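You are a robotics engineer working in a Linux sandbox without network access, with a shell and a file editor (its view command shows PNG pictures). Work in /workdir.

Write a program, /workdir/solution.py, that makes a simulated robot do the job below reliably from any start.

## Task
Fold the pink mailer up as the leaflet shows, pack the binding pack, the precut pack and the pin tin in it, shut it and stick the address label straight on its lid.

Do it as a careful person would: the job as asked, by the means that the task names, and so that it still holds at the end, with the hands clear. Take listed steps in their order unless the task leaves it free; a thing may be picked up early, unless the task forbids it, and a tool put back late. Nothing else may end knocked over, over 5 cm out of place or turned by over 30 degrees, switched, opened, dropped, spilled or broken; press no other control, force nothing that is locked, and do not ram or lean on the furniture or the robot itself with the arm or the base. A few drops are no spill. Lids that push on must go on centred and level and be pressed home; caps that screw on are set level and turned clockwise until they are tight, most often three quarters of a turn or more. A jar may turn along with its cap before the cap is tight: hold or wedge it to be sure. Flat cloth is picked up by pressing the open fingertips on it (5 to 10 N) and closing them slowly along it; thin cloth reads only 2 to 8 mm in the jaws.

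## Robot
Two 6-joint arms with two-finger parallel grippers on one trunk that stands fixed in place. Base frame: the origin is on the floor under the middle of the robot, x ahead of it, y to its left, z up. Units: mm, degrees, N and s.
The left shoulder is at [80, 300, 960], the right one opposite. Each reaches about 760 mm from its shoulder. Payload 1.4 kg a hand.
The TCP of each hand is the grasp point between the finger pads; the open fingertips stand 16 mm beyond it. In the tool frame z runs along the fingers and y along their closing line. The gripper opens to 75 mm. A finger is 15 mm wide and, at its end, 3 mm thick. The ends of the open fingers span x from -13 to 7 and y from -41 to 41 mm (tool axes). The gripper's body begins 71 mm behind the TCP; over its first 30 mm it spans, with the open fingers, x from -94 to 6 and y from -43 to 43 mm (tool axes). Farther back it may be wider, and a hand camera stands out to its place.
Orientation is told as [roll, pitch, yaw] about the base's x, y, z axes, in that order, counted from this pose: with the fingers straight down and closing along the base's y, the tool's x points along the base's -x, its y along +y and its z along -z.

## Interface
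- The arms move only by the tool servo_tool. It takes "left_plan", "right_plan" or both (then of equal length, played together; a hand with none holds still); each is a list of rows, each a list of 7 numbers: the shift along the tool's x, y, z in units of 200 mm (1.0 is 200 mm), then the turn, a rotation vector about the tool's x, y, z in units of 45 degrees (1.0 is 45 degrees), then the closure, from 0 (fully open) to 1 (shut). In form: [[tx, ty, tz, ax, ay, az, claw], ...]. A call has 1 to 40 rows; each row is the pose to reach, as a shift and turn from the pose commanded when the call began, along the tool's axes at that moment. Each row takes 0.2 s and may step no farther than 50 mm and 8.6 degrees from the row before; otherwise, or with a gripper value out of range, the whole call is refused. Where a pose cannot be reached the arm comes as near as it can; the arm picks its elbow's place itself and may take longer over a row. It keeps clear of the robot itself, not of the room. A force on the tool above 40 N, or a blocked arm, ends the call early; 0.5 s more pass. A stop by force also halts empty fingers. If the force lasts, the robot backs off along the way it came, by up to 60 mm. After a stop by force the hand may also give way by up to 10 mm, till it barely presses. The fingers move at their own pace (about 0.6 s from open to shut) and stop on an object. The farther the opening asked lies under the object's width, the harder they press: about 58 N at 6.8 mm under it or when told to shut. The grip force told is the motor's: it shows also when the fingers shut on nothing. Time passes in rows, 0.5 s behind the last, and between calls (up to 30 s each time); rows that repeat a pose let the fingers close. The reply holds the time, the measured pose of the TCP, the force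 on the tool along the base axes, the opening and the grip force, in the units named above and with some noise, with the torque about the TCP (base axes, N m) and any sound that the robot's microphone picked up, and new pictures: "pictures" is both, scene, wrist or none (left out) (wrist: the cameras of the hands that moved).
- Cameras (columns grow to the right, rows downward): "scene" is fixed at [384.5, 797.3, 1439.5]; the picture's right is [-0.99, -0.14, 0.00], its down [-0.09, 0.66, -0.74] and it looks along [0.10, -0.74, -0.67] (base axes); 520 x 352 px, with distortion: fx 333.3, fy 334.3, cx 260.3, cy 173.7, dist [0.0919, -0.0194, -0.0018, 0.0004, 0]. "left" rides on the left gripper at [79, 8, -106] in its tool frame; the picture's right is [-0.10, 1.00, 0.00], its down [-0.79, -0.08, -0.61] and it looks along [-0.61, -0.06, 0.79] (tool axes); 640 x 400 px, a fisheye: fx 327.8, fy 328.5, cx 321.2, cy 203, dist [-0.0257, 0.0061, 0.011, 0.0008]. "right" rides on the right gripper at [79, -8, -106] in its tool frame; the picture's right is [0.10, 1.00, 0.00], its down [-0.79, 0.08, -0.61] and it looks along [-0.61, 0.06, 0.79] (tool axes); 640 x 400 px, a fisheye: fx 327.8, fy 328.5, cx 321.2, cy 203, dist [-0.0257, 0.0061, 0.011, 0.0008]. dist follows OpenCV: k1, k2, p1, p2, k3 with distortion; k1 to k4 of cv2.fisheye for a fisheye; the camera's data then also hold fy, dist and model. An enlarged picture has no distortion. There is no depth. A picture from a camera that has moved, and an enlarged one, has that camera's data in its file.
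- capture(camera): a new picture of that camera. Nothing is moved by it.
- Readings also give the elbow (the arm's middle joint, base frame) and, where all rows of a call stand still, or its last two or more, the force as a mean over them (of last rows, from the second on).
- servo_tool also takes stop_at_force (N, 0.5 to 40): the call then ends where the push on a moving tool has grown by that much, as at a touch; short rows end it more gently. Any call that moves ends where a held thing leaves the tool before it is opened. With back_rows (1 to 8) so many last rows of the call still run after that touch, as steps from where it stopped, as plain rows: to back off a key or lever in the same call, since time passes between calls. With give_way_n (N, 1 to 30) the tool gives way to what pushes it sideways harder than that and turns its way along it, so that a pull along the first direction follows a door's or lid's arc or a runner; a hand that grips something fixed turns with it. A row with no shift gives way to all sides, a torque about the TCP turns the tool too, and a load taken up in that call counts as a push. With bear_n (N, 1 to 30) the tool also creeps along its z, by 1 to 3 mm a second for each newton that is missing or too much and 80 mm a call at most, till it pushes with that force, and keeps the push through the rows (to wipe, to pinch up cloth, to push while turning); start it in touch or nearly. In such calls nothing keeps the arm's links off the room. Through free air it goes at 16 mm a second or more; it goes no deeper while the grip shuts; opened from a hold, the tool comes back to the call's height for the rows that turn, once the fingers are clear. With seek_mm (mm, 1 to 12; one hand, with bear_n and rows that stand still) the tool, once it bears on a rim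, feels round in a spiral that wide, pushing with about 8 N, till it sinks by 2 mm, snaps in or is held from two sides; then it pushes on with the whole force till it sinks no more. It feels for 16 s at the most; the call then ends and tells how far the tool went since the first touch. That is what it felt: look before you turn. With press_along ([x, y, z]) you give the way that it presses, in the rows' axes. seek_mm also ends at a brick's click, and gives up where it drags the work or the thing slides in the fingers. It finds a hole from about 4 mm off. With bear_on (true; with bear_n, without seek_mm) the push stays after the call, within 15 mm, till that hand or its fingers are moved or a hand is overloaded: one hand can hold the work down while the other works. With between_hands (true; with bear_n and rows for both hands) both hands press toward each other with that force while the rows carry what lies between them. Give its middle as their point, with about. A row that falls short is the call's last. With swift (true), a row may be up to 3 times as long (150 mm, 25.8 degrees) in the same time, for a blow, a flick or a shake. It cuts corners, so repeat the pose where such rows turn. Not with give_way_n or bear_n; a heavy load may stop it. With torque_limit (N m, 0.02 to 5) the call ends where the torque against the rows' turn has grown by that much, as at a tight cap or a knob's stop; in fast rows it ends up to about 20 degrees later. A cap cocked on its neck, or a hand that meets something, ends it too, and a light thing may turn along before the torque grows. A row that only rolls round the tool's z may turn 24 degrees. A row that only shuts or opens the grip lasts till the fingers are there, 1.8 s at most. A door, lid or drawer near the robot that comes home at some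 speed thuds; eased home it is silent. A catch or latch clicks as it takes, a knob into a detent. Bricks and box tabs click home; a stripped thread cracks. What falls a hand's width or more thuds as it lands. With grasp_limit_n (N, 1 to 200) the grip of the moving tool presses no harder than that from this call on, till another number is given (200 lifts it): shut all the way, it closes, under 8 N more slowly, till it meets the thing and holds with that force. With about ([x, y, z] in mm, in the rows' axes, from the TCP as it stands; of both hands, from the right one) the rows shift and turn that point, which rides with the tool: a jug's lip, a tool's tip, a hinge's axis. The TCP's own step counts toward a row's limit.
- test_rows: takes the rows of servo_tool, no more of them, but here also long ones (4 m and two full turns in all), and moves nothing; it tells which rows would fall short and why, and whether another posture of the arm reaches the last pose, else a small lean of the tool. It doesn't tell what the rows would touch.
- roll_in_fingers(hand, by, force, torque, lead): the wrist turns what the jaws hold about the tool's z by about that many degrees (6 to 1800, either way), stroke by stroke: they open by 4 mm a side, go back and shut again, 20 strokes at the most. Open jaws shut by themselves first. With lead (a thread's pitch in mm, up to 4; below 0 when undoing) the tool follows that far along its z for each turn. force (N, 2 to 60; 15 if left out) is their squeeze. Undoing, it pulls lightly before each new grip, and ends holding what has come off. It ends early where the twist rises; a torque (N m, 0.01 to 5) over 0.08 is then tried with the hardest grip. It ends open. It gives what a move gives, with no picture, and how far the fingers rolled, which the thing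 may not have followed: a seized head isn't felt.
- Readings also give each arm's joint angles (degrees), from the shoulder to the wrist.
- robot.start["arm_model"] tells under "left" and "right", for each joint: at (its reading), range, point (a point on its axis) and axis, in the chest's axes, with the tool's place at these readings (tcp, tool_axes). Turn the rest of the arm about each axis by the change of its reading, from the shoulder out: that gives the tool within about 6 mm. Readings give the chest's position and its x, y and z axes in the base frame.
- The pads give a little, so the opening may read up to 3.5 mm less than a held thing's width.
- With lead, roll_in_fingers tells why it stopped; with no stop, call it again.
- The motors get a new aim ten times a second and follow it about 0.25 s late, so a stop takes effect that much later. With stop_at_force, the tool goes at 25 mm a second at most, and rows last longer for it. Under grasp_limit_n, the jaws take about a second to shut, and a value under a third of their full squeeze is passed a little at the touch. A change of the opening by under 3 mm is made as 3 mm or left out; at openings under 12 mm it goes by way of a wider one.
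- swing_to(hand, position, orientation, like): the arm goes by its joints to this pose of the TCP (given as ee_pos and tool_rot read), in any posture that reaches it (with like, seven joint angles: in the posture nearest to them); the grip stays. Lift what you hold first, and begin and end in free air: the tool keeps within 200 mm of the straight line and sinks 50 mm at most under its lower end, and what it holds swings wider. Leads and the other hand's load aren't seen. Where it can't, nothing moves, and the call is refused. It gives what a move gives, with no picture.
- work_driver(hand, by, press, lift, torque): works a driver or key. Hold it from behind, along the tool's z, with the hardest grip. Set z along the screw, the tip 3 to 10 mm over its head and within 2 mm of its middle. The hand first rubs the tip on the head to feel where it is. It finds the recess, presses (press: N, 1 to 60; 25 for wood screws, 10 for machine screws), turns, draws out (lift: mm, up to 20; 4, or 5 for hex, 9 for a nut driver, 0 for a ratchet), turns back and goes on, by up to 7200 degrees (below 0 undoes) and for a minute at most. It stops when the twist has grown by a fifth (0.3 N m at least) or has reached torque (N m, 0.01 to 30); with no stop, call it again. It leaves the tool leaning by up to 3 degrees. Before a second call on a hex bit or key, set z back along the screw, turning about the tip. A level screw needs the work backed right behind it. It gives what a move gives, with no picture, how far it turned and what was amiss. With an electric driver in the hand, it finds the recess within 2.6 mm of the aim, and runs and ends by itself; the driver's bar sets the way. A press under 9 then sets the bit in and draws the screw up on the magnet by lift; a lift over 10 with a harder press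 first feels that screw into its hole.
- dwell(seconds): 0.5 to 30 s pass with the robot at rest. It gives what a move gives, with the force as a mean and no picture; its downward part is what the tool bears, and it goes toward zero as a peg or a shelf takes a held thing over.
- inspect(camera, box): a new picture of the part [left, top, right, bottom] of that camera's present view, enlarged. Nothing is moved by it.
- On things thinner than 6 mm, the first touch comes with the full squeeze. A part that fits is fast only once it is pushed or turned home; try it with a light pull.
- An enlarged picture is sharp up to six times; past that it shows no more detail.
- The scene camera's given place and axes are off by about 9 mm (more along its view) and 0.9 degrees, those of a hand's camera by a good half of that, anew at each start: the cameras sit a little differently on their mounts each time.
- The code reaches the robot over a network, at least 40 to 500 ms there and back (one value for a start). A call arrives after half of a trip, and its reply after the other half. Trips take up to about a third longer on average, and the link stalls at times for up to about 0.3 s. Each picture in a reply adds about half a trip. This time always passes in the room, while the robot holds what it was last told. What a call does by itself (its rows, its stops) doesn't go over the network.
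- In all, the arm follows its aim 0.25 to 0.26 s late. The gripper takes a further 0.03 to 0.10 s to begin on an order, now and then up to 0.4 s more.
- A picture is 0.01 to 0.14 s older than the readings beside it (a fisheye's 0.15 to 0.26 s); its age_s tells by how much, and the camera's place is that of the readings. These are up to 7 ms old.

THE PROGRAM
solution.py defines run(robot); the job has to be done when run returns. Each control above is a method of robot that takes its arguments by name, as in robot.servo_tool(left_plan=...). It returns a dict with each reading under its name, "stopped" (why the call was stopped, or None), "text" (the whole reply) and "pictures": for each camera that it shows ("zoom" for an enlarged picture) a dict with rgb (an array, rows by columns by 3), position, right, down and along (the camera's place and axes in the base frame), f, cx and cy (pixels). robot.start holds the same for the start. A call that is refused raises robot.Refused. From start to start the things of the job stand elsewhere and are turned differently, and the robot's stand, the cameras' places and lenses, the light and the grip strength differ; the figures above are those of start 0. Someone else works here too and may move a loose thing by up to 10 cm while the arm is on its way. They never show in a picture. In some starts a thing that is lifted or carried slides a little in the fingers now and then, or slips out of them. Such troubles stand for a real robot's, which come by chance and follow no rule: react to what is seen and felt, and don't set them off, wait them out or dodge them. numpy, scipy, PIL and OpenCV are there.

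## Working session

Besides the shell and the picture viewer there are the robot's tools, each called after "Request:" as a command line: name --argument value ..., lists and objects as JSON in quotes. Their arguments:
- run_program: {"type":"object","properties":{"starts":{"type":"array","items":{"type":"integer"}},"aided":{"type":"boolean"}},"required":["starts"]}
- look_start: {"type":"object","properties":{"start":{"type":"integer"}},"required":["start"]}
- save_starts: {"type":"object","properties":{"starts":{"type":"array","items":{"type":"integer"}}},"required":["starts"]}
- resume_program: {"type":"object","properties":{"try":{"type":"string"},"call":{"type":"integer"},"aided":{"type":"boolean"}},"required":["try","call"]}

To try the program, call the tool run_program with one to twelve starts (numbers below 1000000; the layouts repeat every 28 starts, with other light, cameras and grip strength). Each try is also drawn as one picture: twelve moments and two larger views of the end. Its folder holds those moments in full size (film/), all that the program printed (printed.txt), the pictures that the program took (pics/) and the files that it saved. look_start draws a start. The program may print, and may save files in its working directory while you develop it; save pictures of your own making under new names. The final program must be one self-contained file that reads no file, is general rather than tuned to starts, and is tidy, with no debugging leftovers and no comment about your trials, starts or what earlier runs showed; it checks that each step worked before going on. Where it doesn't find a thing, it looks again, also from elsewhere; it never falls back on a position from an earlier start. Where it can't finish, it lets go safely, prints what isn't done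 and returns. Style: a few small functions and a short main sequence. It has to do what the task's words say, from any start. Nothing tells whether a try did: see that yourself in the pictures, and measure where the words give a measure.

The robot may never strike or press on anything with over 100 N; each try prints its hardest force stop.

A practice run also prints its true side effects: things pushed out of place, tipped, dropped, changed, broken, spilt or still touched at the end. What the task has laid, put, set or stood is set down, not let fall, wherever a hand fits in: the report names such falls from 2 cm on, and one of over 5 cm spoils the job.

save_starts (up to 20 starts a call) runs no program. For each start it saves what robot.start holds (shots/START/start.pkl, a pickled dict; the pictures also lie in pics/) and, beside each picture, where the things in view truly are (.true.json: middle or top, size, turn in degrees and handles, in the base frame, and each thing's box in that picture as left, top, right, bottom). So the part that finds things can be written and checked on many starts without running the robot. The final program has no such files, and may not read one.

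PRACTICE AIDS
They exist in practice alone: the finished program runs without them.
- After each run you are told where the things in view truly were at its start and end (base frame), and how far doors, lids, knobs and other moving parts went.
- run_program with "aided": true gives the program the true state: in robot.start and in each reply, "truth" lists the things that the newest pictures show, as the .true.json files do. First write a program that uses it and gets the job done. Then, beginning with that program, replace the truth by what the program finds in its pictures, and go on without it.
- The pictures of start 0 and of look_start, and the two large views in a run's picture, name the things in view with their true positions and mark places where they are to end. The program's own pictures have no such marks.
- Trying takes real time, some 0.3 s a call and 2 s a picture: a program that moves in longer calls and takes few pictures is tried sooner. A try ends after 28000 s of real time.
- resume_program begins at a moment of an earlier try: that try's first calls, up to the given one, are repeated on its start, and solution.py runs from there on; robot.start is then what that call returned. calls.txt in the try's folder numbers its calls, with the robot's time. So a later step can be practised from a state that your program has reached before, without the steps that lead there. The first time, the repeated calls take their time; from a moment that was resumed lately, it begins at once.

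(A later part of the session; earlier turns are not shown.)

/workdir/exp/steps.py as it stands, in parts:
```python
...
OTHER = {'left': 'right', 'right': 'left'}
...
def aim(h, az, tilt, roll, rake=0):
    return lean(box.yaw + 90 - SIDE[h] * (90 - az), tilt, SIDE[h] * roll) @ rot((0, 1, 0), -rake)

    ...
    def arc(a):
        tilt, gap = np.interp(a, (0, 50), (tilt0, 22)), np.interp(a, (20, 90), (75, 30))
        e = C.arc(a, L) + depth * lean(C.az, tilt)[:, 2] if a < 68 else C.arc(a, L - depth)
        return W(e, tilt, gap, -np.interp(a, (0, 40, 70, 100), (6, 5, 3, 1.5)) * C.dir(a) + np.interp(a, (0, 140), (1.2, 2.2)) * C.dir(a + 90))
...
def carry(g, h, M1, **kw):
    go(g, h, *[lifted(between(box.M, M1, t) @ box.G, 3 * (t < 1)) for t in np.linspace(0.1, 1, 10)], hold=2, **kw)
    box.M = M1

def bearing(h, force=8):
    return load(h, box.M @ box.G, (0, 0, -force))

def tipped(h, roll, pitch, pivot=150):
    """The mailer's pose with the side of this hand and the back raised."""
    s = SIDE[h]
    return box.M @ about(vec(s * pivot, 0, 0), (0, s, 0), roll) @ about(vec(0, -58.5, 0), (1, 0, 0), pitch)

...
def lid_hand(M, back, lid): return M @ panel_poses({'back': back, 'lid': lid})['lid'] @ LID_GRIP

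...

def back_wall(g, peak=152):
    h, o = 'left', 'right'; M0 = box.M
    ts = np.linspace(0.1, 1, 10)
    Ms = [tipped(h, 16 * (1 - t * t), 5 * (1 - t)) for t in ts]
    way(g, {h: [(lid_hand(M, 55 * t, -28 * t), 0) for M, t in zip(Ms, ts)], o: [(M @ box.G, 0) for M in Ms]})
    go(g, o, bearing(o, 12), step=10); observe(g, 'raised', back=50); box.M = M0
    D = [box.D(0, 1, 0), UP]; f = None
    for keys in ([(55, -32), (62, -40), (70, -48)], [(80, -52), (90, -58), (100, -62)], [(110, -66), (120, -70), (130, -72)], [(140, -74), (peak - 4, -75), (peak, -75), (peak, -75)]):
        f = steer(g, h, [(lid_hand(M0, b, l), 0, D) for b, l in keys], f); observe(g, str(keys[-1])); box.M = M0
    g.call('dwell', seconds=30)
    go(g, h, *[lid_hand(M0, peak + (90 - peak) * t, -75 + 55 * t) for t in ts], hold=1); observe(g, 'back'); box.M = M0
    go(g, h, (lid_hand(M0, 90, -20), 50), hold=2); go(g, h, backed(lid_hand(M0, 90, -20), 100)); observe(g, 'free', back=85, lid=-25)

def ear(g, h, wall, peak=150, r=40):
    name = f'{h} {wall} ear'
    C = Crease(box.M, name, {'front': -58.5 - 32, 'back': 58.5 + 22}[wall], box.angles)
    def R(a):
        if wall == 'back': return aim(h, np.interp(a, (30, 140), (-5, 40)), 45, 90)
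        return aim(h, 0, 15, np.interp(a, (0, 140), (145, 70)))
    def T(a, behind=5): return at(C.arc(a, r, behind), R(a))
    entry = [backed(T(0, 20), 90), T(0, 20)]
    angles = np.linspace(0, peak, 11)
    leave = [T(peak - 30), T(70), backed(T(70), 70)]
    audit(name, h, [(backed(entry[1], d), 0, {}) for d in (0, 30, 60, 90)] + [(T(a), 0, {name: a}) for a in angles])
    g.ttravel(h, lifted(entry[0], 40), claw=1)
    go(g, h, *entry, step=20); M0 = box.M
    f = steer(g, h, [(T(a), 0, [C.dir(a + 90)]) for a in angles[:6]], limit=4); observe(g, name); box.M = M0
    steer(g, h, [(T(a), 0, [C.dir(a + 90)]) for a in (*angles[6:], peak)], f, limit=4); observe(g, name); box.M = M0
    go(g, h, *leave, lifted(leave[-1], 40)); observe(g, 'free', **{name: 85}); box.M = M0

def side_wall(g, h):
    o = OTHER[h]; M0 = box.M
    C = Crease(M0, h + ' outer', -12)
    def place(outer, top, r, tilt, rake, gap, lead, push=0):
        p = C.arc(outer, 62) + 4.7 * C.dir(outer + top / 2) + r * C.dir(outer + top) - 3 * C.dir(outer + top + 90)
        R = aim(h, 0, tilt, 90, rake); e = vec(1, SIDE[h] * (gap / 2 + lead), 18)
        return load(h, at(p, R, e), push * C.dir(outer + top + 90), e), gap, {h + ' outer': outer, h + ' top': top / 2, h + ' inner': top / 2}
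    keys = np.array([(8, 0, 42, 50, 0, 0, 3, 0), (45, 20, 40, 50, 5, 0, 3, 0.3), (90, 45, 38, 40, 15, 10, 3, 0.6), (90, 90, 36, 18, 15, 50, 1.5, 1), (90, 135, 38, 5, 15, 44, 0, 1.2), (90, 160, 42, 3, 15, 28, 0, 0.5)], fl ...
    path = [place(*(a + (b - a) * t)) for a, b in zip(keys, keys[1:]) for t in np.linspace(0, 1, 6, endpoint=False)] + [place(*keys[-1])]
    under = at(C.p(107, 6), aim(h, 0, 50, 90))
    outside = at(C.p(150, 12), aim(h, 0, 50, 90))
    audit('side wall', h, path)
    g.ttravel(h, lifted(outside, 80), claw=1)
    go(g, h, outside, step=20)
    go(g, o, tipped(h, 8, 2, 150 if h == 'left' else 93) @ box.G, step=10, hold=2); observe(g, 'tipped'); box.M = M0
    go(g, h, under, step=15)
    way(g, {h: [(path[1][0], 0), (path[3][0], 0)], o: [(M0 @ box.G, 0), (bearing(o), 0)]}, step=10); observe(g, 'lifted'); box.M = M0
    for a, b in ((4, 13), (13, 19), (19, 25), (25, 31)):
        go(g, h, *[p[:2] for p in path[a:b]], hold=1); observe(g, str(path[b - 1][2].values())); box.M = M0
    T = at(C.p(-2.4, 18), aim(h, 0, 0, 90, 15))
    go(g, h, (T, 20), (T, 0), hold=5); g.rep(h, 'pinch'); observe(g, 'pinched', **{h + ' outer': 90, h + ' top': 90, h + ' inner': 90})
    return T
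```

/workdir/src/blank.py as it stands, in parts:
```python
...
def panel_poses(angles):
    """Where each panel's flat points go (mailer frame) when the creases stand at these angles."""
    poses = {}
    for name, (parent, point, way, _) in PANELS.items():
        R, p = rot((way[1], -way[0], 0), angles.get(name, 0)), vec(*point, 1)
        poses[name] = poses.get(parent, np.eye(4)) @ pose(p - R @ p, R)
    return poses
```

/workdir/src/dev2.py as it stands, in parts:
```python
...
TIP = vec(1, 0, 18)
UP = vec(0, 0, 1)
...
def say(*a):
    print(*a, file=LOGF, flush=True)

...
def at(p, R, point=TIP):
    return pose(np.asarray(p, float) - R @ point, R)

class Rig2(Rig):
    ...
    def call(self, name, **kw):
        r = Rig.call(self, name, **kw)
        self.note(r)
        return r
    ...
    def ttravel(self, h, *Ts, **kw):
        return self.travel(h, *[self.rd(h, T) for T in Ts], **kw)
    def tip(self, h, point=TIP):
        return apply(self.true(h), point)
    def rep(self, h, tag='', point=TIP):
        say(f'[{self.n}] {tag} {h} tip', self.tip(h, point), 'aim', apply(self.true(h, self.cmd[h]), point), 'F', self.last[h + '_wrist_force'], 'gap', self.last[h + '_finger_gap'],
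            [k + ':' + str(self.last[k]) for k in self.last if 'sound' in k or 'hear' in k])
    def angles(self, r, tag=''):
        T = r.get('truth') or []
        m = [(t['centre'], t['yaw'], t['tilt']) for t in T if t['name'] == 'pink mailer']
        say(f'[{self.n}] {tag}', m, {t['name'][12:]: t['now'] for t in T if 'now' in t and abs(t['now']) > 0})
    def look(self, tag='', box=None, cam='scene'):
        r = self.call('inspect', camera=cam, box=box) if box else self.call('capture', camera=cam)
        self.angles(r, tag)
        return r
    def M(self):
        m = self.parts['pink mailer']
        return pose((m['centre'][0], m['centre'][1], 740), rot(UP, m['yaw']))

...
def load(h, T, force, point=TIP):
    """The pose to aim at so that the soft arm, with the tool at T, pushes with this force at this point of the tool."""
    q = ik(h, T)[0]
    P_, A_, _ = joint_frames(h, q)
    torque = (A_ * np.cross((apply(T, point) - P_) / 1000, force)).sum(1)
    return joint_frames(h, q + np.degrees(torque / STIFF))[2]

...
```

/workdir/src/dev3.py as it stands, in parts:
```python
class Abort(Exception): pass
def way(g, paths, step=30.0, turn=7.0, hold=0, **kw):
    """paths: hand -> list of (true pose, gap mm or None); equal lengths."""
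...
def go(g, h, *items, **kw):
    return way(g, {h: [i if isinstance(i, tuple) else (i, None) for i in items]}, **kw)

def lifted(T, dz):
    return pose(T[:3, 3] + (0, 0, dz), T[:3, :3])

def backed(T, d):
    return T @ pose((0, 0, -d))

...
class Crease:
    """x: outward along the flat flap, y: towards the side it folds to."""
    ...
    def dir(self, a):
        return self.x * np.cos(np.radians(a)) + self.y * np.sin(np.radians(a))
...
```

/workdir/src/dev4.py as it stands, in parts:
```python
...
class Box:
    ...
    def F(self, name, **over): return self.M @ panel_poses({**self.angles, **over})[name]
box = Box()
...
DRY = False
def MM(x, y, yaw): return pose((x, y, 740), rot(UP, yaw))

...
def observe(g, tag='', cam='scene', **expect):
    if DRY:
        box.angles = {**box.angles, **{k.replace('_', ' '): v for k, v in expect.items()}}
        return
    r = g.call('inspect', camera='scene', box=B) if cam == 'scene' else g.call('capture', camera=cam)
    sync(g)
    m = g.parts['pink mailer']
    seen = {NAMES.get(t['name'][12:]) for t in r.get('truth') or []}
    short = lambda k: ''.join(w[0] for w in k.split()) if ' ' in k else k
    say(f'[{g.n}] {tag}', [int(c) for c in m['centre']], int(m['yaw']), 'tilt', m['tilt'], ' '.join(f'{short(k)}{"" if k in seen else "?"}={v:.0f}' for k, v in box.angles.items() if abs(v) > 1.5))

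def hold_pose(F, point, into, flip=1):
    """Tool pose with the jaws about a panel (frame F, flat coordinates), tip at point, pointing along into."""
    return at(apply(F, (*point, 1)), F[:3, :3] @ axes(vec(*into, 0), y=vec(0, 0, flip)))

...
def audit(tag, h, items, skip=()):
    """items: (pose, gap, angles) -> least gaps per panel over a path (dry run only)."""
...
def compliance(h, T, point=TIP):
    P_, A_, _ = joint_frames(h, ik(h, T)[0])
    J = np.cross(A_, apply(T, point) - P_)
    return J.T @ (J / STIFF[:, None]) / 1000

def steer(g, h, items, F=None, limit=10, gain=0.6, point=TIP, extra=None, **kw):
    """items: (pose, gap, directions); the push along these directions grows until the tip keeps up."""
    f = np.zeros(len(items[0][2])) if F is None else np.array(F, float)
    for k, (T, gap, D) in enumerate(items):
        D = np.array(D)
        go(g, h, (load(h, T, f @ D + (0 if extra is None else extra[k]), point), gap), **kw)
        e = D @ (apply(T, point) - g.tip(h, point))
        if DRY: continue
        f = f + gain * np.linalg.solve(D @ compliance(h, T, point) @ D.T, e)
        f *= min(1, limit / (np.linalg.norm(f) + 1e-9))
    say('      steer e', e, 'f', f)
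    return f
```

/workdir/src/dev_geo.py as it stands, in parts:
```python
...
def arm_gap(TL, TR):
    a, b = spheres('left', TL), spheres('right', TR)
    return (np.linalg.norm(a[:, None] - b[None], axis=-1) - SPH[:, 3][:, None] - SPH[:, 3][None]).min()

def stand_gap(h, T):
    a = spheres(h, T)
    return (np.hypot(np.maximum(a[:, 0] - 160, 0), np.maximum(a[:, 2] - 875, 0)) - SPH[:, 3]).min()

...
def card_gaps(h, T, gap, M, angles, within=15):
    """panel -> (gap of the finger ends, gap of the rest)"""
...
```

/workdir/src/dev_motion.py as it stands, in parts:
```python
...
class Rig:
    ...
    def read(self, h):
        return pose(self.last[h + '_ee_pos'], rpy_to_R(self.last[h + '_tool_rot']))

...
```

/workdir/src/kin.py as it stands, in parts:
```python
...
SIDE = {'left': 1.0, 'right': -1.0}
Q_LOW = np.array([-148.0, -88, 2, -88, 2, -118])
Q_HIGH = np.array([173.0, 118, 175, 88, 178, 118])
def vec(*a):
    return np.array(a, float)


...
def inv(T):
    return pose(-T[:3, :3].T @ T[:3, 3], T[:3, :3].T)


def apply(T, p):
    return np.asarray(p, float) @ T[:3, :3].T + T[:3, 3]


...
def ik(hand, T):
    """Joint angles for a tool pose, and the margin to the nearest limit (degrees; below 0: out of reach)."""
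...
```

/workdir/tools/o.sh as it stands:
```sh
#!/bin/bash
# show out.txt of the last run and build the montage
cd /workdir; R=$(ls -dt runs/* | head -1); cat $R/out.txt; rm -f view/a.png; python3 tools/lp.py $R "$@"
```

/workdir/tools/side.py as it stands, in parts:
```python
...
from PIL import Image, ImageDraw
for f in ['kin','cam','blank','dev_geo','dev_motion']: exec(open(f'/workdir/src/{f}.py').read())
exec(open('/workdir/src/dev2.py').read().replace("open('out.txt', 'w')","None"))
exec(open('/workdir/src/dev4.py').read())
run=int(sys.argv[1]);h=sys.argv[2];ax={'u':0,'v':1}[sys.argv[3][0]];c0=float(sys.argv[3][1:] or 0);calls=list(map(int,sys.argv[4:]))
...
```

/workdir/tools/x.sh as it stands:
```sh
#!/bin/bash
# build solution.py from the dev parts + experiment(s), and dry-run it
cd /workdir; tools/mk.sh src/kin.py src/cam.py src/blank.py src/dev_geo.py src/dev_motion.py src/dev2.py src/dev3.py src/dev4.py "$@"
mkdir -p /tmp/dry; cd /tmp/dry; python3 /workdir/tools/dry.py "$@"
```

View /workdir/view/a.png

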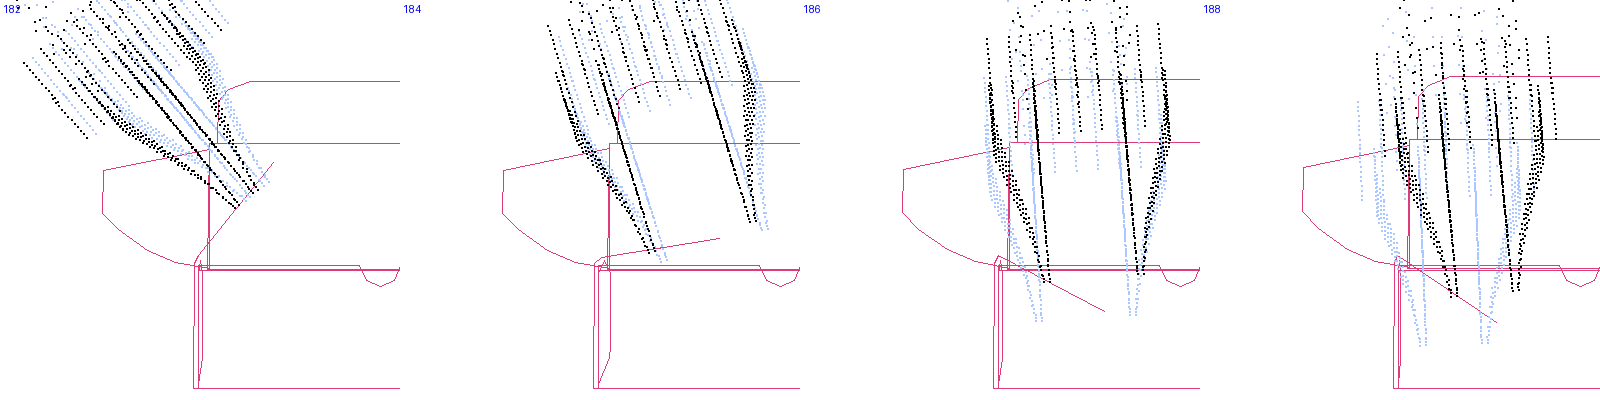

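```bash
cd /workdir && python3 - <<'EOF'
s=open('/workdir/exp/steps.py').read()
a=s.index('def side_wall')
s=s[:a]+'''def chain_pose(h, C, outer, top, r, tilt, rake, gap, lead):
    p = C.arc(outer, 62) + 4.7 * C.dir(outer + top / 2) + r * C.dir(outer + top) - 1.5 * C.dir(outer + top + 90)
    R = aim(h, 0, tilt, 90, rake); e = vec(1, -SIDE[h] * (gap / 2 + lead), 18)
    return at(p, R, e), gap, [C.dir(outer + top + 90)]

def under_chain(g, h):
    o = OTHER[h]; M0 = box.M
    C = Crease(M0, h + ' outer', -12)
    under = at(C.p(107, 6), aim(h, 0, 50, 90))
    outside = at(C.p(150, 12), aim(h, 0, 50, 90))
    g.ttravel(h, lifted(outside, 80), claw=1)
    go(g, h, outside, step=20)
    go(g, o, tipped(h, 8, 2, 150 if h == 'left' else 93) @ box.G, step=10, hold=2); observe(g, 'tipped'); box.M = M0
    go(g, h, under, step=15)
    way(g, {h: [chain_pose(h, C, 14, 3, 42, 50, 0, 0, 3)[:2], chain_pose(h, C, 26, 10, 41, 50, 3, 0, 3)[:2]], o: [(M0 @ box.G, 0), (bearing(o), 0)]}, step=10); observe(g, 'lifted'); box.M = M0

def roll_chain(g, h):
    M0 = box.M; C = Crease(M0, h + ' outer', -12)
    keys = np.array([(45, 20, 40, 50, 5, 0, 3), (90, 45, 38, 40, 20, 10, 3), (90, 90, 38, 15, 25, 56, 1.5), (90, 130, 40, 5, 25, 50, 0), (90, 160, 44, 3, 25, 32, 0)], float)
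    f = None; least = []
    for a, b in zip(keys, keys[1:]):
        ks = [a + (b - a) * t for t in (0.25, 0.5, 0.75, 1)]
        path = [chain_pose(h, C, *k) for k in ks]
        least += [(*p[:2], {h + ' outer': k[0], h + ' top': k[1] / 2, h + ' inner': k[1] / 2}) for p, k in zip(path, ks)]
        f = steer(g, h, path, f, limit=3, step=12); observe(g, str(b[:2])); box.M = M0
    audit('side wall', h, least)
    T = at(C.p(-2.4, 22), aim(h, 0, 0, 90, 25))
    go(g, h, (T, 20), (T, 0), hold=5); g.rep(h, 'pinch'); observe(g, 'pinched', **{h + ' outer': 90, h + ' top': 90, h + ' inner': 90}); box.M = M0
    return T

def side_wall(g, h):
    under_chain(g, h)
    return roll_chain(g, h)
'''
open('/workdir/exp/steps.py','w').write(s)
EOF
cat > exp/e21.py <<'EOF'
RESUME = (36, 180)
def flat(): box.M = MM(*box.M[:2, 3], box.yaw)
def main(g):
    T = roll_chain(g, 'left')
    go(g, 'left', (T, 30), hold=3); observe(g, 'open')
    go(g, 'left', lifted(T, 90)); observe(g, 'up'); g.look('', None, 'left')
EOF
tools/x.sh exp/steps.py exp/e21.py
```

```text
      steer e [-0.1] f [0.]
      steer e [-0.1] f [0.]
      steer e [-0.] f [0.]
      steer e [0.] f [0.]
   audit side wall left {'left inner': (0, 8), 'left top': (0, 22), 'left outer': (1, 11), 'left front ear': (1, 5)}
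```

Request:
resume_program --try "036_start19" --call 180 --aided true

```text
start 19: the program ran to its end; ended at 345 s after 27 calls; force stops 0; side effects: swap box front is still touched; picture: runs/037_start19/film.png
truly, at the start (base frame, mm): pink mailer middle [411.0, 90.0, 741.0], turned -89.0 degrees; binding pack middle [485.0, -311.0, 748.0], turned 176.0 degrees; pink mailer inside top [415.0, 90.0, 742.0], turned -89.0 degrees; precut pack middle [427.0, 412.0, 748.0], turned -58.0 degrees; pin tin middle [625.0, 305.0, 748.0], turned 48.0 degrees; address label middle [595.0, -123.0, 815.0], turned -109.0 degrees; pink mailer left front ear middle [321.0, 205.0, 741.0], turned to -0.0 degrees (shut 90.0, open 0.0); pink mailer right front ear middle [324.0, -28.0, 741.0], turned to -0.0 degrees (shut 90.0, open 0.0); pink mailer left outer wall middle [409.0, 214.0, 741.0], turned to -0.0 degrees (shut 90.0, open 0.0); pink mailer left wall top middle [409.0, 247.0, 741.0], turned to 0.0 degrees (shut 90.0, open 0.0); pink mailer right wall top middle [413.0, -68.0, 741.0], turned to 0.0 degrees (shut 90.0, open 0.0); pink mailer right inner wall middle [413.0, -101.0, 741.0], turned to 0.0 degrees (shut 90.0, open 0.0); pink mailer front wall middle [321.0, 88.0, 741.0], turned to 0.0 degrees (shut 90.0, open 0.0); pink mailer right outer wall middle [412.0, -35.0, 741.0], turned to -0.0 degrees (shut 90.0, open 0.0); pink mailer left inner wall middle [408.0, 280.0, 741.0], turned to 0.0 degrees (shut 90.0, open 0.0); pink mailer left back ear middle [497.0, 208.0, 741.0], turned to 0.0 degrees (shut 90.0, open 0.0)
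truly, at the end (base frame, mm): pink mailer middle [456.0, 41.0, 741.0], turned -73.0 degrees; binding pack middle [485.0, -311.0, 748.0], turned 176.0 degrees; pink mailer inside top [459.0, 42.0, 742.0], turned -73.0 degrees; precut pack middle [427.0, 412.0, 748.0], turned -58.0 degrees; pin tin middle [625.0, 305.0, 748.0], turned 48.0 degrees; address label middle [595.0, -123.0, 815.0], turned -109.0 degrees; pink mailer right front ear middle [432.0, -89.0, 770.0], turned to -0.3 degrees (shut 90.0, open 0.0); pink mailer left inner wall middle [425.0, 143.0, 810.0], turned to 71.3 degrees (shut 90.0, open 0.0); pink mailer front wall middle [398.0, 23.0, 772.0], turned to 87.2 degrees (shut 90.0, open 0.0); pink mailer left wall top middle [417.0, 168.0, 792.0], turned to 26.1 degrees (shut 90.0, open 0.0); pink mailer left front ear middle [396.0, 120.0, 772.0], turned to 85.3 degrees (shut 90.0, open 0.0); pink mailer right outer wall middle [492.0, -79.0, 741.0], turned to 0.1 degrees (shut 90.0, open 0.0); pink mailer left outer wall middle [423.0, 149.0, 765.0], turned to 51.0 degrees (shut 90.0, open 0.0); pink mailer left back ear middle [466.0, 144.0, 775.0], turned to 77.8 degrees (shut 90.0, open 0.0); pink mailer right wall top middle [501.0, -110.0, 741.0], turned to 0.0 degrees (shut 90.0, open 0.0); pink mailer right back ear middle [556.0, -51.0, 769.0], turned to -10.4 degrees (shut 90.0, open 0.0)
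truly, parts that move: pink mailer left front ear turns from 90 (shut) to 0 (open) degrees: -0 at the start, -0 to 90.1 on the way, 85.3 at the end; pink mailer right front ear turns from 90 (shut) to 0 (open) degrees: -0 at the start, -0.5 to 0.1 on the way, -0.3 at the end; pink mailer left outer wall turns from 90 (shut) to 0 (open) degrees: -0 at the start, -0 to 90.5 on the way, 51 at the end; pink mailer left wall top turns from 90 (shut) to 0 (open) degrees: 0 at the start, 0 to 52.8 on the way, 26.1 at the end; pink mailer right wall top turns from 90 (shut) to 0 (open) degrees: 0 at the start, 0 to 9 on the way, 0 at the end; pink mailer right inner wall turns from 90 (shut) to 0 (open) degrees: 0 at the start, 0 to 4.4 on the way, 1.3 at the end; pink mailer front wall turns from 90 (shut) to 0 (open) degrees: 0 at the start, 0 to 100.4 on the way, 87.2 at the end; pink mailer right outer wall turns from 90 (shut) to 0 (open) degrees: -0 at the start, -0 to 1.8 on the way, 0.1 at the end
```

```bash
cd /workdir && tools/o.sh 4 0.6; cp view/a.png view/b.png; python3 tools/side.py 37 left u-90 190 195 200 202
```

```text
      steer e [2.4] f [1.7]
[185] [90. 45.] [455, 41, 741] -73 tilt 0 li=14 lt=24 front=87 lo=90 lfe?=90 lbe=92 rbe?=-10 back=73 lid?=-40
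      steer e [11.8] f [3.]
[190] [90. 90.] [455, 41, 741] -73 tilt 0 li=24 lt=51 front=87 lo=90 lfe?=90 lbe=96 rbe=-10 back=73 lid?=-40
      steer e [5.6] f [3.]
[195] [ 90. 130.] [455, 41, 741] -73 tilt 0 li=97 lt=25 front=87 lo=89 lfe?=90 lbe=89 rbe=-10 back=74 lid?=-40
      steer e [13.4] f [3.]
[200] [ 90. 160.] [455, 41, 741] -73 tilt 0 li=110 lt=23 front=87 lo=90 lfe?=90 lbe=90 rbe=-10 back=75 lid?=-40
[201] pinch left tip [420.4 125.1 777.5] aim [417.  124.4 762.9] F [-1.7, 1.9, 5.4] gap 5.9 []
[202] pinched [456, 41, 741] -73 tilt 0 li=128 lt=49 front=87 lo=90 lfe?=90 lbe=90 rbe?=-10 back=76 lid?=-40
[204] open [456, 41, 741] -73 tilt 0 li=107 lt=33 front=87 lo=89 lfe?=90 lbe=89 rbe?=-10 back=77 lid?=-40
[206] up [456, 41, 741] -73 tilt 0 li=71 lt=26 front=87 lo=51 lfe=85 lbe=78 rbe=-10 back?=78 lid?=-40
[207]  [([456.0, 41.0, 741.0], -73.0, 0)] {'right front ear': -0.3, 'left inner wall': 71.3, 'front wall': 87.2, 'left wall top': 26.1, 'left front ear': 85.3, 'right outer wall': 0.1, 'left outer wall': 51.0, 'left back ear': 77.8, 'right back ear': -10.4}
8 (1536, 480)
```

View /workdir/view/a.png

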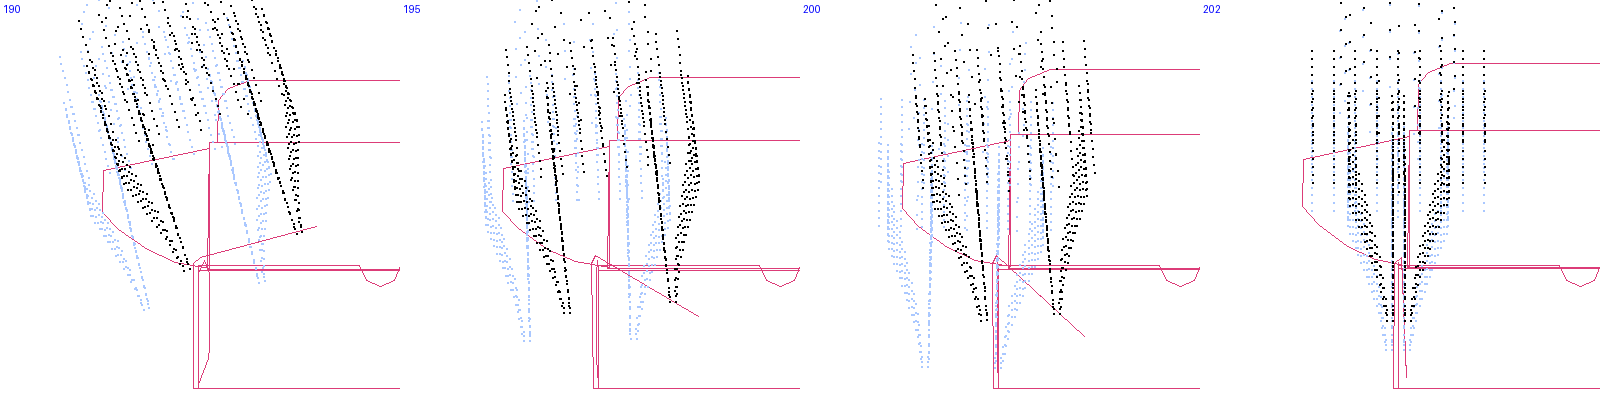

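```bash
cd /workdir
python3 - <<'EOF'
s=open('/workdir/exp/steps.py').read()
a=s.index('def back_wall'); b=s.index('def ear')
s=s[:a]+'''def back_wall(g, peak=152):
    h, o = 'left', 'right'; M0 = box.M
    ts = np.linspace(0.1, 1, 10); C = Crease(M0, 'back')
    Ms = [tipped(h, 16 * (1 - t * t), 5 * (1 - t)) for t in ts]
    way(g, {h: [(lid_hand(M, 30 * t, 30 * t), 0) for M, t in zip(Ms, ts)], o: [(M @ box.G, 0) for M in Ms]})
    go(g, o, bearing(o, 12), step=10); observe(g, 'raised', back=50); box.M = M0
    for keys in ([(35, 30), (45, 28), (55, 24), (65, 18)],):
        f = steer(g, h, [(lid_hand(M0, b, l), 0, [C.dir(b + 90), C.dir(b)]) for b, l in keys], limit=5); observe(g, str(keys[-1])); box.M = M0
    f = f[:1]
    for keys in ([(75, 5), (85, -10), (95, -20)], [(110, -30), (125, -38), (138, -44)], [(peak - 4, -48), (peak, -50), (peak, -50)]):
        f = steer(g, h, [(lid_hand(M0, b, l), 0, [C.dir(b + 90)]) for b, l in keys], f, limit=6, extra=[-1.0 * C.dir(b) * (b < 100) for b, l in keys]); observe(g, str(keys[-1])); box.M = M0
    g.call('dwell', seconds=30)
    keys = [(135, -35), (120, -15), (105, 0), (92, 15), (90, 18)]
    steer(g, h, [(lid_hand(M0, b, l), 0, [C.dir(b + 90)]) for b, l in keys], limit=4); observe(g, 'back'); box.M = M0
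    go(g, h, lid_hand(M0, 90, 0), (lid_hand(M0, 90, 0), 50), hold=2); go(g, h, backed(lid_hand(M0, 90, 0), 100)); observe(g, 'free', back=88, lid=-3)

'''+s[b:]
s=s.replace("return at(p, R, e), gap, [C.dir(outer + top + 90)]","return at(p, R, e), gap, [C.dir(outer + top + 90), C.dir(outer + top)]")
s=s.replace("[(45, 20, 40, 50, 5, 0, 3), (90, 45, 38, 40, 20, 10, 3), (90, 90, 38, 15, 25, 56, 1.5), (90, 130, 40, 5, 25, 50, 0), (90, 160, 44, 3, 25, 32, 0)]",
"[(45, 20, 38, 50, 5, 0, 3), (90, 45, 33, 40, 20, 10, 3), (90, 90, 40, 15, 25, 58, 1.5), (90, 130, 47, 5, 25, 54, 0), (90, 165, 53, 2, 25, 26, 0)]")
s=s.replace("f = steer(g, h, path, f, limit=3, step=12)","f = steer(g, h, path, f, limit=4, step=12)")
s=s.replace("T = at(C.p(-2.4, 22), aim(h, 0, 0, 90, 25))","T = at(C.p(-2.4, 9), aim(h, 0, 0, 90, 25))")
open('/workdir/exp/steps.py','w').write(s)
EOF
cat > exp/e21.py <<'EOF'
RESUME = (34, 108)
def flat(): box.M = MM(*box.M[:2, 3], box.yaw)
def main(g):
    M0 = MM(405, 10, -62); box.M = M0; box.angles = {'front': 88}
    box.G = inv(M0) @ hold_pose(box.F('front', front=88), (62, -90), (-np.sin(np.radians(25)), np.cos(np.radians(25))), -1)
    back_wall(g)
    if box.angles['back'] < 75: raise Abort()
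    flat(); carry(g, 'right', MM(450, 50, -72)); go(g, 'right', bearing('right'), step=10); observe(g, 'carried'); flat()
    ear(g, 'left', 'front')
    ear(g, 'left', 'back')
    T = side_wall(g, 'left')
    go(g, 'left', (T, 30), hold=3); observe(g, 'open')
    go(g, 'left', lifted(T, 90)); observe(g, 'up'); g.look('', None, 'left')
EOF
tools/x.sh exp/steps.py exp/e21.py | grep -v steer
```

```text
   audit left front ear left {'left front ear': (0, 6), 'left wing': (46, 0), 'lid': (46, 0), 'tuck': (125, -30)}
   audit left back ear left {'left back ear': (0, 6), 'left wing': (16, 0), 'left front ear': (8, 1), 'back': (7, 6)}
   audit side wall left {'left inner': (0, 6), 'left top': (0, 6), 'left outer': (0, 6), 'left front ear': (2, 4), 'left back ear': (4, 8), 'base': (8, 37), 'table': (9, 37)}
```

```bash
cd /workdir && cat > tools/tune.py <<'EOF'
# exec this; tune(build, x0, lo, hi): build(x) -> list of dict(h,T,gap,M,angles,free=[panels the finger ends may touch],other=T of other hand)
import sys,pickle,glob
for f in ['kin','cam','blank','dev_geo','dev_motion']: exec(open(f'/workdir/src/{f}.py').read())
for f in ['dev2','dev3','dev4']: exec(open(f'/workdir/src/{f}.py').read().replace("open('out.txt', 'w')","sys.stdout"))
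exec(open('/workdir/exp/steps.py').read())
def margins(items):
    m={}
    def put(k,v): m[k]=min(m.get(k,99),v)
    for it in items:
        h,T=it['h'],it['T']; q,mg=ik(h,T); put('ik%d'%(np.argmin(np.minimum(q-Q_LOW,Q_HIGH-q))+1),mg); put('stand',stand_gap(h,T)-10)
        if it.get('other') is not None: put('arms',arm_gap(*((T,it['other']) if h=='left' else (it['other'],T)))-10)
        for k,(e,r) in card_gaps(h,T,it.get('gap',0),it['M'],it['angles'],30).items():
            if k in it.get('skip',()): continue
            put(k,r+6 if k in it.get('free',()) else min(r,e+8))
    return m
def tune(build,x0,lo,hi,n=300,cap=22,seed=0):
    rng=np.random.default_rng(seed);lo,hi=np.array(lo,float),np.array(hi,float)
    def score(x):
        v=np.minimum(np.array(list(margins(build(x)).values()),float),cap);return -np.log(np.exp(-v/4).sum()-len(v)*np.exp(-cap/4)+np.exp(-cap/4))*4
    x=np.array(x0,float);s=score(x)
    for i in range(n):
        y=np.clip(x+(hi-lo)*rng.normal(size=len(x))*0.25*(1-i/n+0.08)*(rng.random(len(x))<0.5),lo,hi);t=score(y)
        if t>s: x,s=y,t
    print(np.round(x),round(s,1),{k:int(v) for k,v in margins(build(x)).items() if v<cap});return x
def G_front(M,h='right'):
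    s=-SIDE[h];return hold_pose(M@panel_poses({'front':88})['front'],(62*s,-90),(-s*np.sin(np.radians(25)),np.cos(np.radians(25))),-s)
EOF
cat > /tmp/t1.py <<'EOF'
exec(open('/workdir/tools/tune.py').read())
box.M=MM(450,50,-72)
for wall,A in (('front',{}),('back',{'left front ear':80})):
    A={'front':88,'back':87,'lid':-3,**A};name=f'left {wall} ear'
    C=Crease(box.M,name,{'front':-58.5-32,'back':58.5+25}[wall],A)
    def build(x):
        out=[]
        for a,b in [(-15,20),(0,5),(30,5),(60,5),(90,5),(120,5),(150,5)]:
            t=max(a,0)/150;R=aim('left',*(x[:3]+(x[3:]-x[:3])*t))
            out.append(dict(h='left',T=at(C.arc(a,40,b),R),M=box.M,angles={**A,name:max(a,0)},free=[name],other=G_front(box.M)))
        return out
    for x0 in ([0,40,0,0,40,0],[0,45,90,30,45,90],[0,30,150,0,30,150]): tune(build,x0,[-40,0,-40]*2,[70,60,200]*2,n=150)
EOF
time python3 /tmp/t1.py
```

```text
[ -9.  42.  31. -16.  52.   0.] 15.7 {'left front ear': 17, 'left wing': 21, 'front': 19}
[ -8.  39. 151.  -2.  40. 153.] 7.5 {'left inner': 21, 'left front ear': 11, 'front': 11, 'left back ear': 15, 'left wing': 17}
[ -3.  32. 154.  -3.  20. 155.] 7.9 {'ik6': 19, 'left front ear': 10, 'left wing': 18, 'front': 13, 'lid': 21, 'tuck': 17}
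[ -6.  44.  45.  19.  44. -40.] -0.4 {'left back ear': 15, 'left wing': 0, 'lid': 14, 'back': 20, 'left front ear': 12}
[ -8.  56.  50.  30.  45. 127.] 2.3 {'left back ear': 15, 'left wing': 5, 'table': 15, 'left inner': 13, 'left front ear': 7, 'back': 15, 'ik6': 14}
[-16.  59.  86.  43.  49. 104.] 1.9 {'ik5': 21, 'left back ear': 16, 'left wing': 8, 'left front ear': 3, 'back': 17}
real	1m10.312s
user	1m10.202s
sys	0m0.028s
```

```bash
cd /workdir && python3 - <<'EOF'
s=open('/workdir/exp/steps.py').read()
s=s.replace("""        if wall == 'back': return aim(h, np.interp(a, (30, 140), (-5, 40)), 45, 90)
        return aim(h, 0, 15, np.interp(a, (0, 140), (145, 70)))""","""        if wall == 'back': return aim(h, *(vec(-12, 57, 70) + vec(47, -10, 45) * a / 150))
        return aim(h, -12, 45, 15)""").replace("58.5 + 22}","58.5 + 25}")
open('/workdir/exp/steps.py','w').write(s)
EOF
tools/x.sh exp/steps.py exp/e21.py | grep -v steer
```

```text
   audit left front ear left {'left front ear': (0, 10)}
   audit left back ear left {'left back ear': (0, 10), 'left wing': (25, 4), 'left front ear': (9, 3)}
   audit side wall left {'left inner': (0, 6), 'left top': (0, 6), 'left outer': (0, 6), 'left front ear': (2, 4), 'left back ear': (4, 8), 'base': (8, 37), 'table': (9, 37)}
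```

Request:
resume_program --try "034_start19" --call 108 --aided true

```text
start 19: the program ran to its end; ended at 344 s after 103 calls; force stops 0; side effects: swap box front is still touched; swap box flap is still touched; picture: runs/038_start19/film.png
truly, at the start (base frame, mm): pink mailer middle [411.0, 90.0, 741.0], turned -89.0 degrees; binding pack middle [485.0, -311.0, 748.0], turned 176.0 degrees; pink mailer inside top [415.0, 90.0, 742.0], turned -89.0 degrees; precut pack middle [427.0, 412.0, 748.0], turned -58.0 degrees; pin tin middle [625.0, 305.0, 748.0], turned 48.0 degrees; address label middle [595.0, -123.0, 815.0], turned -109.0 degrees; pink mailer left front ear middle [321.0, 205.0, 741.0], turned to -0.0 degrees (shut 90.0, open 0.0); pink mailer right front ear middle [324.0, -28.0, 741.0], turned to -0.0 degrees (shut 90.0, open 0.0); pink mailer left outer wall middle [409.0, 214.0, 741.0], turned to -0.0 degrees (shut 90.0, open 0.0); pink mailer left wall top middle [409.0, 247.0, 741.0], turned to 0.0 degrees (shut 90.0, open 0.0); pink mailer right wall top middle [413.0, -68.0, 741.0], turned to 0.0 degrees (shut 90.0, open 0.0); pink mailer right inner wall middle [413.0, -101.0, 741.0], turned to 0.0 degrees (shut 90.0, open 0.0); pink mailer front wall middle [321.0, 88.0, 741.0], turned to 0.0 degrees (shut 90.0, open 0.0); pink mailer right outer wall middle [412.0, -35.0, 741.0], turned to -0.0 degrees (shut 90.0, open 0.0); pink mailer left inner wall middle [408.0, 280.0, 741.0], turned to 0.0 degrees (shut 90.0, open 0.0); pink mailer left back ear middle [497.0, 208.0, 741.0], turned to 0.0 degrees (shut 90.0, open 0.0)
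truly, at the end (base frame, mm): pink mailer middle [462.0, 35.0, 741.0], turned -76.0 degrees; binding pack middle [485.0, -311.0, 748.0], turned 176.0 degrees; pink mailer inside top [466.0, 36.0, 742.0], turned -76.0 degrees; precut pack middle [427.0, 412.0, 748.0], turned -58.0 degrees; pin tin middle [625.0, 305.0, 748.0], turned 48.0 degrees; address label middle [595.0, -123.0, 815.0], turned -109.0 degrees; pink mailer left lid wing middle [451.0, 136.0, 840.0], turned to -45.6 degrees (shut 90.0, open 0.0); pink mailer right front ear middle [433.0, -93.0, 770.0], turned to -0.2 degrees (shut 90.0, open 0.0); pink mailer front wall middle [405.0, 20.0, 772.0], turned to 88.6 degrees (shut 90.0, open 0.0); pink mailer left front ear middle [393.0, 133.0, 771.0], turned to 36.9 degrees (shut 90.0, open 0.0); pink mailer right lid wing middle [485.0, -72.0, 836.0], turned to 1.2 degrees (shut 90.0, open 0.0); pink mailer lid middle [460.0, 34.0, 835.0], turned to -41.2 degrees (shut 90.0, open 0.0); pink mailer right outer wall middle [492.0, -86.0, 741.0], turned to 0.5 degrees (shut 90.0, open 0.0); pink mailer left outer wall middle [432.0, 156.0, 742.0], turned to 0.0 degrees (shut 90.0, open 0.0); pink mailer right back ear middle [527.0, -69.0, 762.0], turned to -10.4 degrees (shut 90.0, open 0.0); pink mailer left back ear middle [471.0, 157.0, 763.0], turned to -10.4 degrees (shut 90.0, open 0.0)
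truly, parts that move: pink mailer left front ear turns from 90 (shut) to 0 (open) degrees: -0 at the start, -0 to 76.6 on the way, 36.9 at the end; pink mailer right front ear turns from 90 (shut) to 0 (open) degrees: -0 at the start, -0.2 to 0.1 on the way, -0.2 at the end; pink mailer left outer wall turns from 90 (shut) to 0 (open) degrees: -0 at the start, -0.5 to 1.1 on the way, 0 at the end; pink mailer left wall top turns from 90 (shut) to 0 (open) degrees: 0 at the start, 0 to 2.4 on the way, 2.4 at the end; pink mailer right wall top turns from 90 (shut) to 0 (open) degrees: 0 at the start, 0 to 9 on the way, 2.8 at the end; pink mailer right inner wall turns from 90 (shut) to 0 (open) degrees: 0 at the start, 0 to 4.4 on the way, 0.6 at the end; pink mailer front wall turns from 90 (shut) to 0 (open) degrees: 0 at the start, 0 to 100 on the way, 88.6 at the end; pink mailer right outer wall turns from 90 (shut) to 0 (open) degrees: -0 at the start, -0.9 to 1.8 on the way, 0.5 at the end
```

```bash
cd /workdir && tools/o.sh 7 0.4
```

```text
[111] raised [407, 3, 744] -63 tilt 3 front=91 lid=45 back=13
      steer e [ 9.2 -8.1] f [ 2.3 -1.7]
[116] (65, 18) [405, 3, 753] -63 tilt 12 front=100 lid=57 back=19
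      steer e [8.3] f [5.]
[120] (95, -20) [406, 3, 741] -63 tilt 0 front=88 tuck=-2 lid=5 back=75
      steer e [12.] f [6.]
[124] (138, -44) [409, 1, 741] -62 tilt 0 front=87 tuck=-19 lid=-34 back=127
      steer e [6.6] f [6.]
[128] (152, -50) [413, 1, 741] -62 tilt 0 front=86 tuck=-9 lid=-37 back=143 rbe=-6
      steer e [-12.3] f [-4.]
[135] back [424, 11, 744] -64 tilt 2 front=84 lid=-24 ro=2 back=130 rbe=-2
[138] free [425, 12, 741] -65 tilt 0 front=84 tuck?=2 lid=-33 back=131
[141] carried [450, 56, 743] -69 tilt 1 front=86 lid=-26 back=126
      steer e [3.2] f [2.2]
[150] left front ear [451, 57, 742] -69 tilt 1 lw=-66 front=86 lid?=-26 back?=126 lfe=70
      steer e [3.4] f [4.]
[157] left front ear [466, 39, 741] -77 tilt 0 lw=-77 front=87 lid=-35 lbe=-3 back?=126 lfe=53
[159] free [466, 39, 741] -77 tilt 0 lw=-44 front=87 lid=-7 lbe?=-3 back=119 lfe=39
      steer e [0.4] f [0.3]
[168] left back ear [465, 39, 741] -77 tilt 0 lw=-44 front=87 lid=-7 back?=119 lfe?=39
      steer e [-4.3] f [-0.8]
[175] left back ear [465, 39, 741] -77 tilt 0 lw=-43 front=87 lid?=-7 back=118 lfe?=39
[177] free [464, 39, 741] -76 tilt 0 lw=-43 front=87 lid=-7 back?=118 lfe=40
[181] tipped [451, 40, 752] -71 tilt 5 lw?=-43 front=87 lid=-6 ro=2 rt=3 back=118 lfe?=40 rbe=-2
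[184] lifted [451, 46, 741] -71 tilt 0 lw?=-43 front=89 lid=-6 rt?=3 back?=118 lt=2 lfe=40 rbe?=-2
      steer e [ 1.8 -3.5] f [0.6 0.1]
[189] [90. 45.] [451, 46, 741] -71 tilt 0 lw=-45 front=89 lid=-6 rt?=3 back?=118 lt=2 lfe=40 rbe?=-2
      steer e [-8.1 25.8] f [2.6 3.1]
[194] [90. 90.] [456, 41, 741] -73 tilt 0 lw=-80 front=89 lid=-34 rt?=3 back?=118 lt=2 lfe=40 rbe?=-2
      steer e [-23.5  30.2] f [0.4 4. ]
[199] [ 90. 130.] [457, 41, 741] -74 tilt 0 lw=-80 front=89 lid=-50 rt?=3 lbe=-9 back?=118 lt=2 lfe=40 rbe?=-2
      steer e [-8.1 14.8] f [-0.8  3.9]
[204] [ 90. 165.] [459, 38, 742] -75 tilt 1 lw=-86 front=89 lid=-53 rt?=3 lbe=-19 back?=118 lt=2 lfe=43 rbe?=-2
[205] pinch left tip [430.2 145.4 768.4] aim [406.3 136.5 749.9] F [-0.3, 2.6, 0.6] gap 5.1 []
[206] pinched [463, 36, 743] -77 tilt 1 lw=-80 front=87 lid=-52 rt?=3 lbe=-15 back?=118 lt=2 lfe=63 rbe?=-2
[208] open [463, 35, 742] -76 tilt 1 lw=-78 front=88 lid=-54 rt?=3 lbe=-18 back?=118 lt=2 lfe=40 rbe?=-2
[210] up [462, 35, 741] -76 tilt 0 lw=-46 front=89 lid=-41 rt?=3 lbe=-11 back?=118 lt?=2 lfe=37 rbe=-11
[211]  [([462.0, 35.0, 741.0], -76.0, 0)] {'left lid wing': -45.6, 'right front ear': -0.2, 'front wall': 88.6, 'left front ear': 36.9, 'right lid wing': 1.2, 'lid': -41.2, 'right outer wall': 0.5, 'right back ear': -10.5, 'left back ear': -10.5}
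24 (1792, 640)
```

View /workdir/view/a.png

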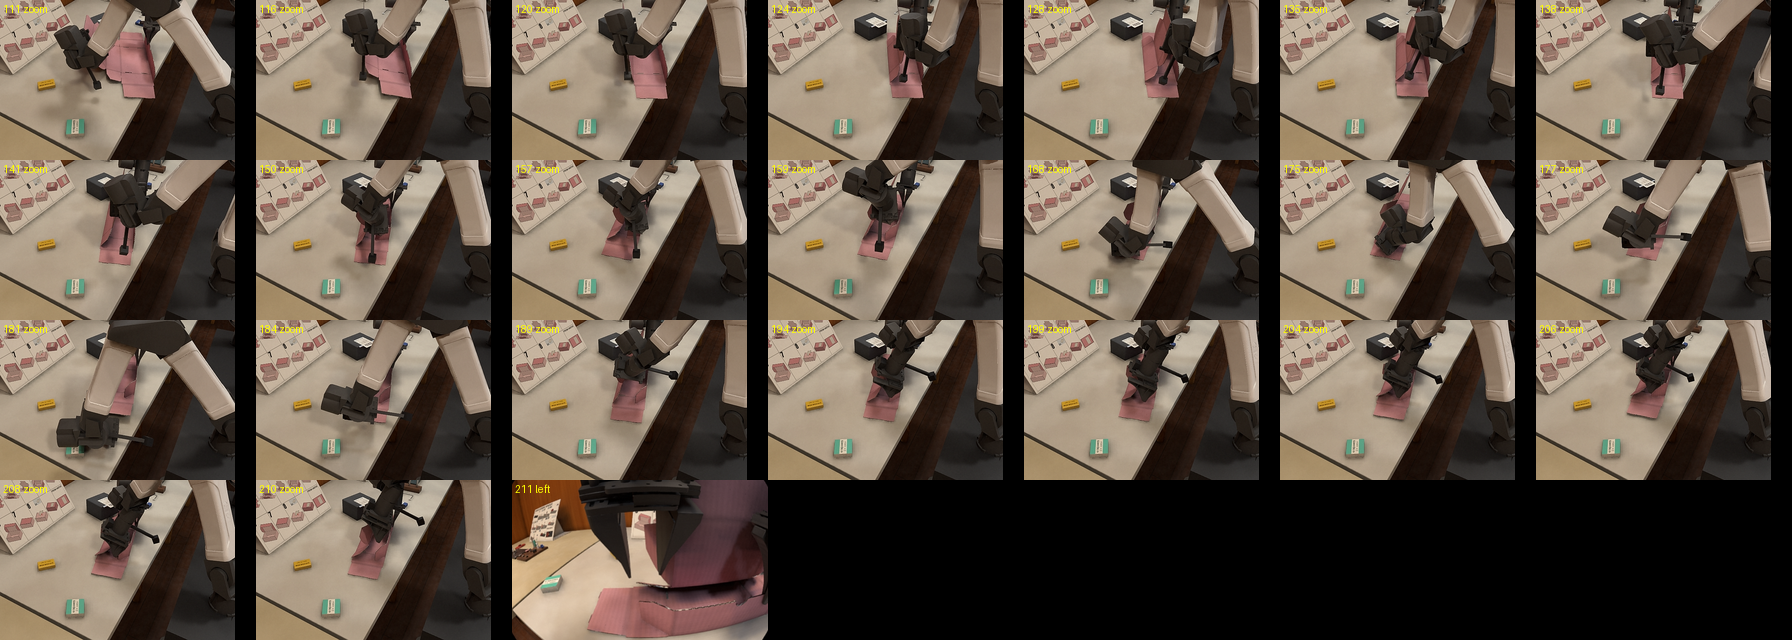

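```bash
cd /workdir
python3 - <<'EOF'
s=open('/workdir/src/dev4.py').read()
a=s.index('def steer')
s=s[:a]+'''def steer(g, h, items, F=None, limit=10, gain=0.7, point=TIP, extra=None, tol=99, **kw):
    """items: (pose, gap, directions); the push along these directions grows until the tip keeps up."""
    f = np.zeros(len(items[0][2])) if F is None else np.array(F, float)
    for k, (T, gap, D) in enumerate(items):
        D = np.array(D)
        for _ in range(4):
            go(g, h, (load(h, T, f @ D + (0 if extra is None else extra[k]), point), gap), **kw)
            e = D @ (apply(T, point) - g.tip(h, point))
            if DRY: break
            f = f + gain * np.linalg.solve(D @ compliance(h, T, point) @ D.T, e)
            f *= min(1, limit / (np.linalg.norm(f) + 1e-9))
            if np.linalg.norm(e) < tol: break
    g.steered = f' e{e} f{f}'
    return f

def need(name, lo, hi):
    if not DRY and not lo <= box.angles[name] <= hi: say('  NEED', name, lo, hi); raise Abort()
'''
s=s.replace("if abs(v) > 1.5))","if abs(v) > 2.5) + g.__dict__.pop('steered', ''))")
open('/workdir/src/dev4.py','w').write(s)
s=open('/workdir/exp/steps.py').read()
a=s.index('def back_wall'); b=s.index('def ear')
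s=s[:a]+'''def back_wall(g, peak=166):
    h, o = 'left', 'right'; M0 = box.M
    ts = np.linspace(0.1, 1, 10)
    Ms = [tipped(h, 16 * (1 - t * t), 5 * (1 - t)) for t in ts]
    way(g, {h: [(lid_hand(M, 35 * t, 5 * t), 0) for M, t in zip(Ms, ts)], o: [(M @ box.G, 0) for M in Ms]})
    go(g, o, bearing(o, 12), step=10); observe(g, 'raised', back=50); box.M = M0
    D = [box.D(0, 1, 0), UP]; f = None
    for keys in ([(45, 0), (55, -10)], [(65, -22), (75, -35)], [(90, -50), (105, -60), (120, -68), (135, -74)], [(150, -80), (peak - 6, -84), (peak, -86)]):
        f = steer(g, h, [(lid_hand(M0, b, l), 0, D) for b, l in keys], f, tol=6); observe(g, str(keys[-1])); box.M = M0
    g.call('dwell', seconds=30)
    steer(g, h, [(lid_hand(M0, b, l), 0, D) for b, l in [(150, -72), (130, -56), (110, -40), (97, -25)]], tol=6); observe(g, 'back'); box.M = M0
    T = lid_hand(M0, 92, -30)
    go(g, h, T, (T, 50), hold=2); go(g, h, backed(T, 100)); observe(g, 'free', back=88, lid=-33); need('back', 80, 100)

'''+s[b:]
s=s.replace("58.5 + 25}","58.5 + 16}")
s=s.replace("observe(g, 'free', **{name: 85}); box.M = M0","observe(g, 'free', **{name: 85}); box.M = M0; need(name, 65, 100)")
s=s.replace("vec(-12, 57, 70) + vec(47, -10, 45)","vec(-8, 50, 80) + vec(45, -5, 25)")
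open('/workdir/exp/steps.py','w').write(s)
EOF
tools/x.sh exp/steps.py exp/e21.py
```

```text
   audit left front ear left {'left front ear': (0, 10)}
   audit left back ear left {'left back ear': (0, 4), 'left front ear': (8, 0), 'left wing': (29, 7), 'back': (9, 11)}
   audit side wall left {'left inner': (0, 6), 'left top': (0, 6), 'left outer': (0, 6), 'left front ear': (2, 4), 'left back ear': (4, 8), 'base': (8, 37), 'table': (9, 37)}
```

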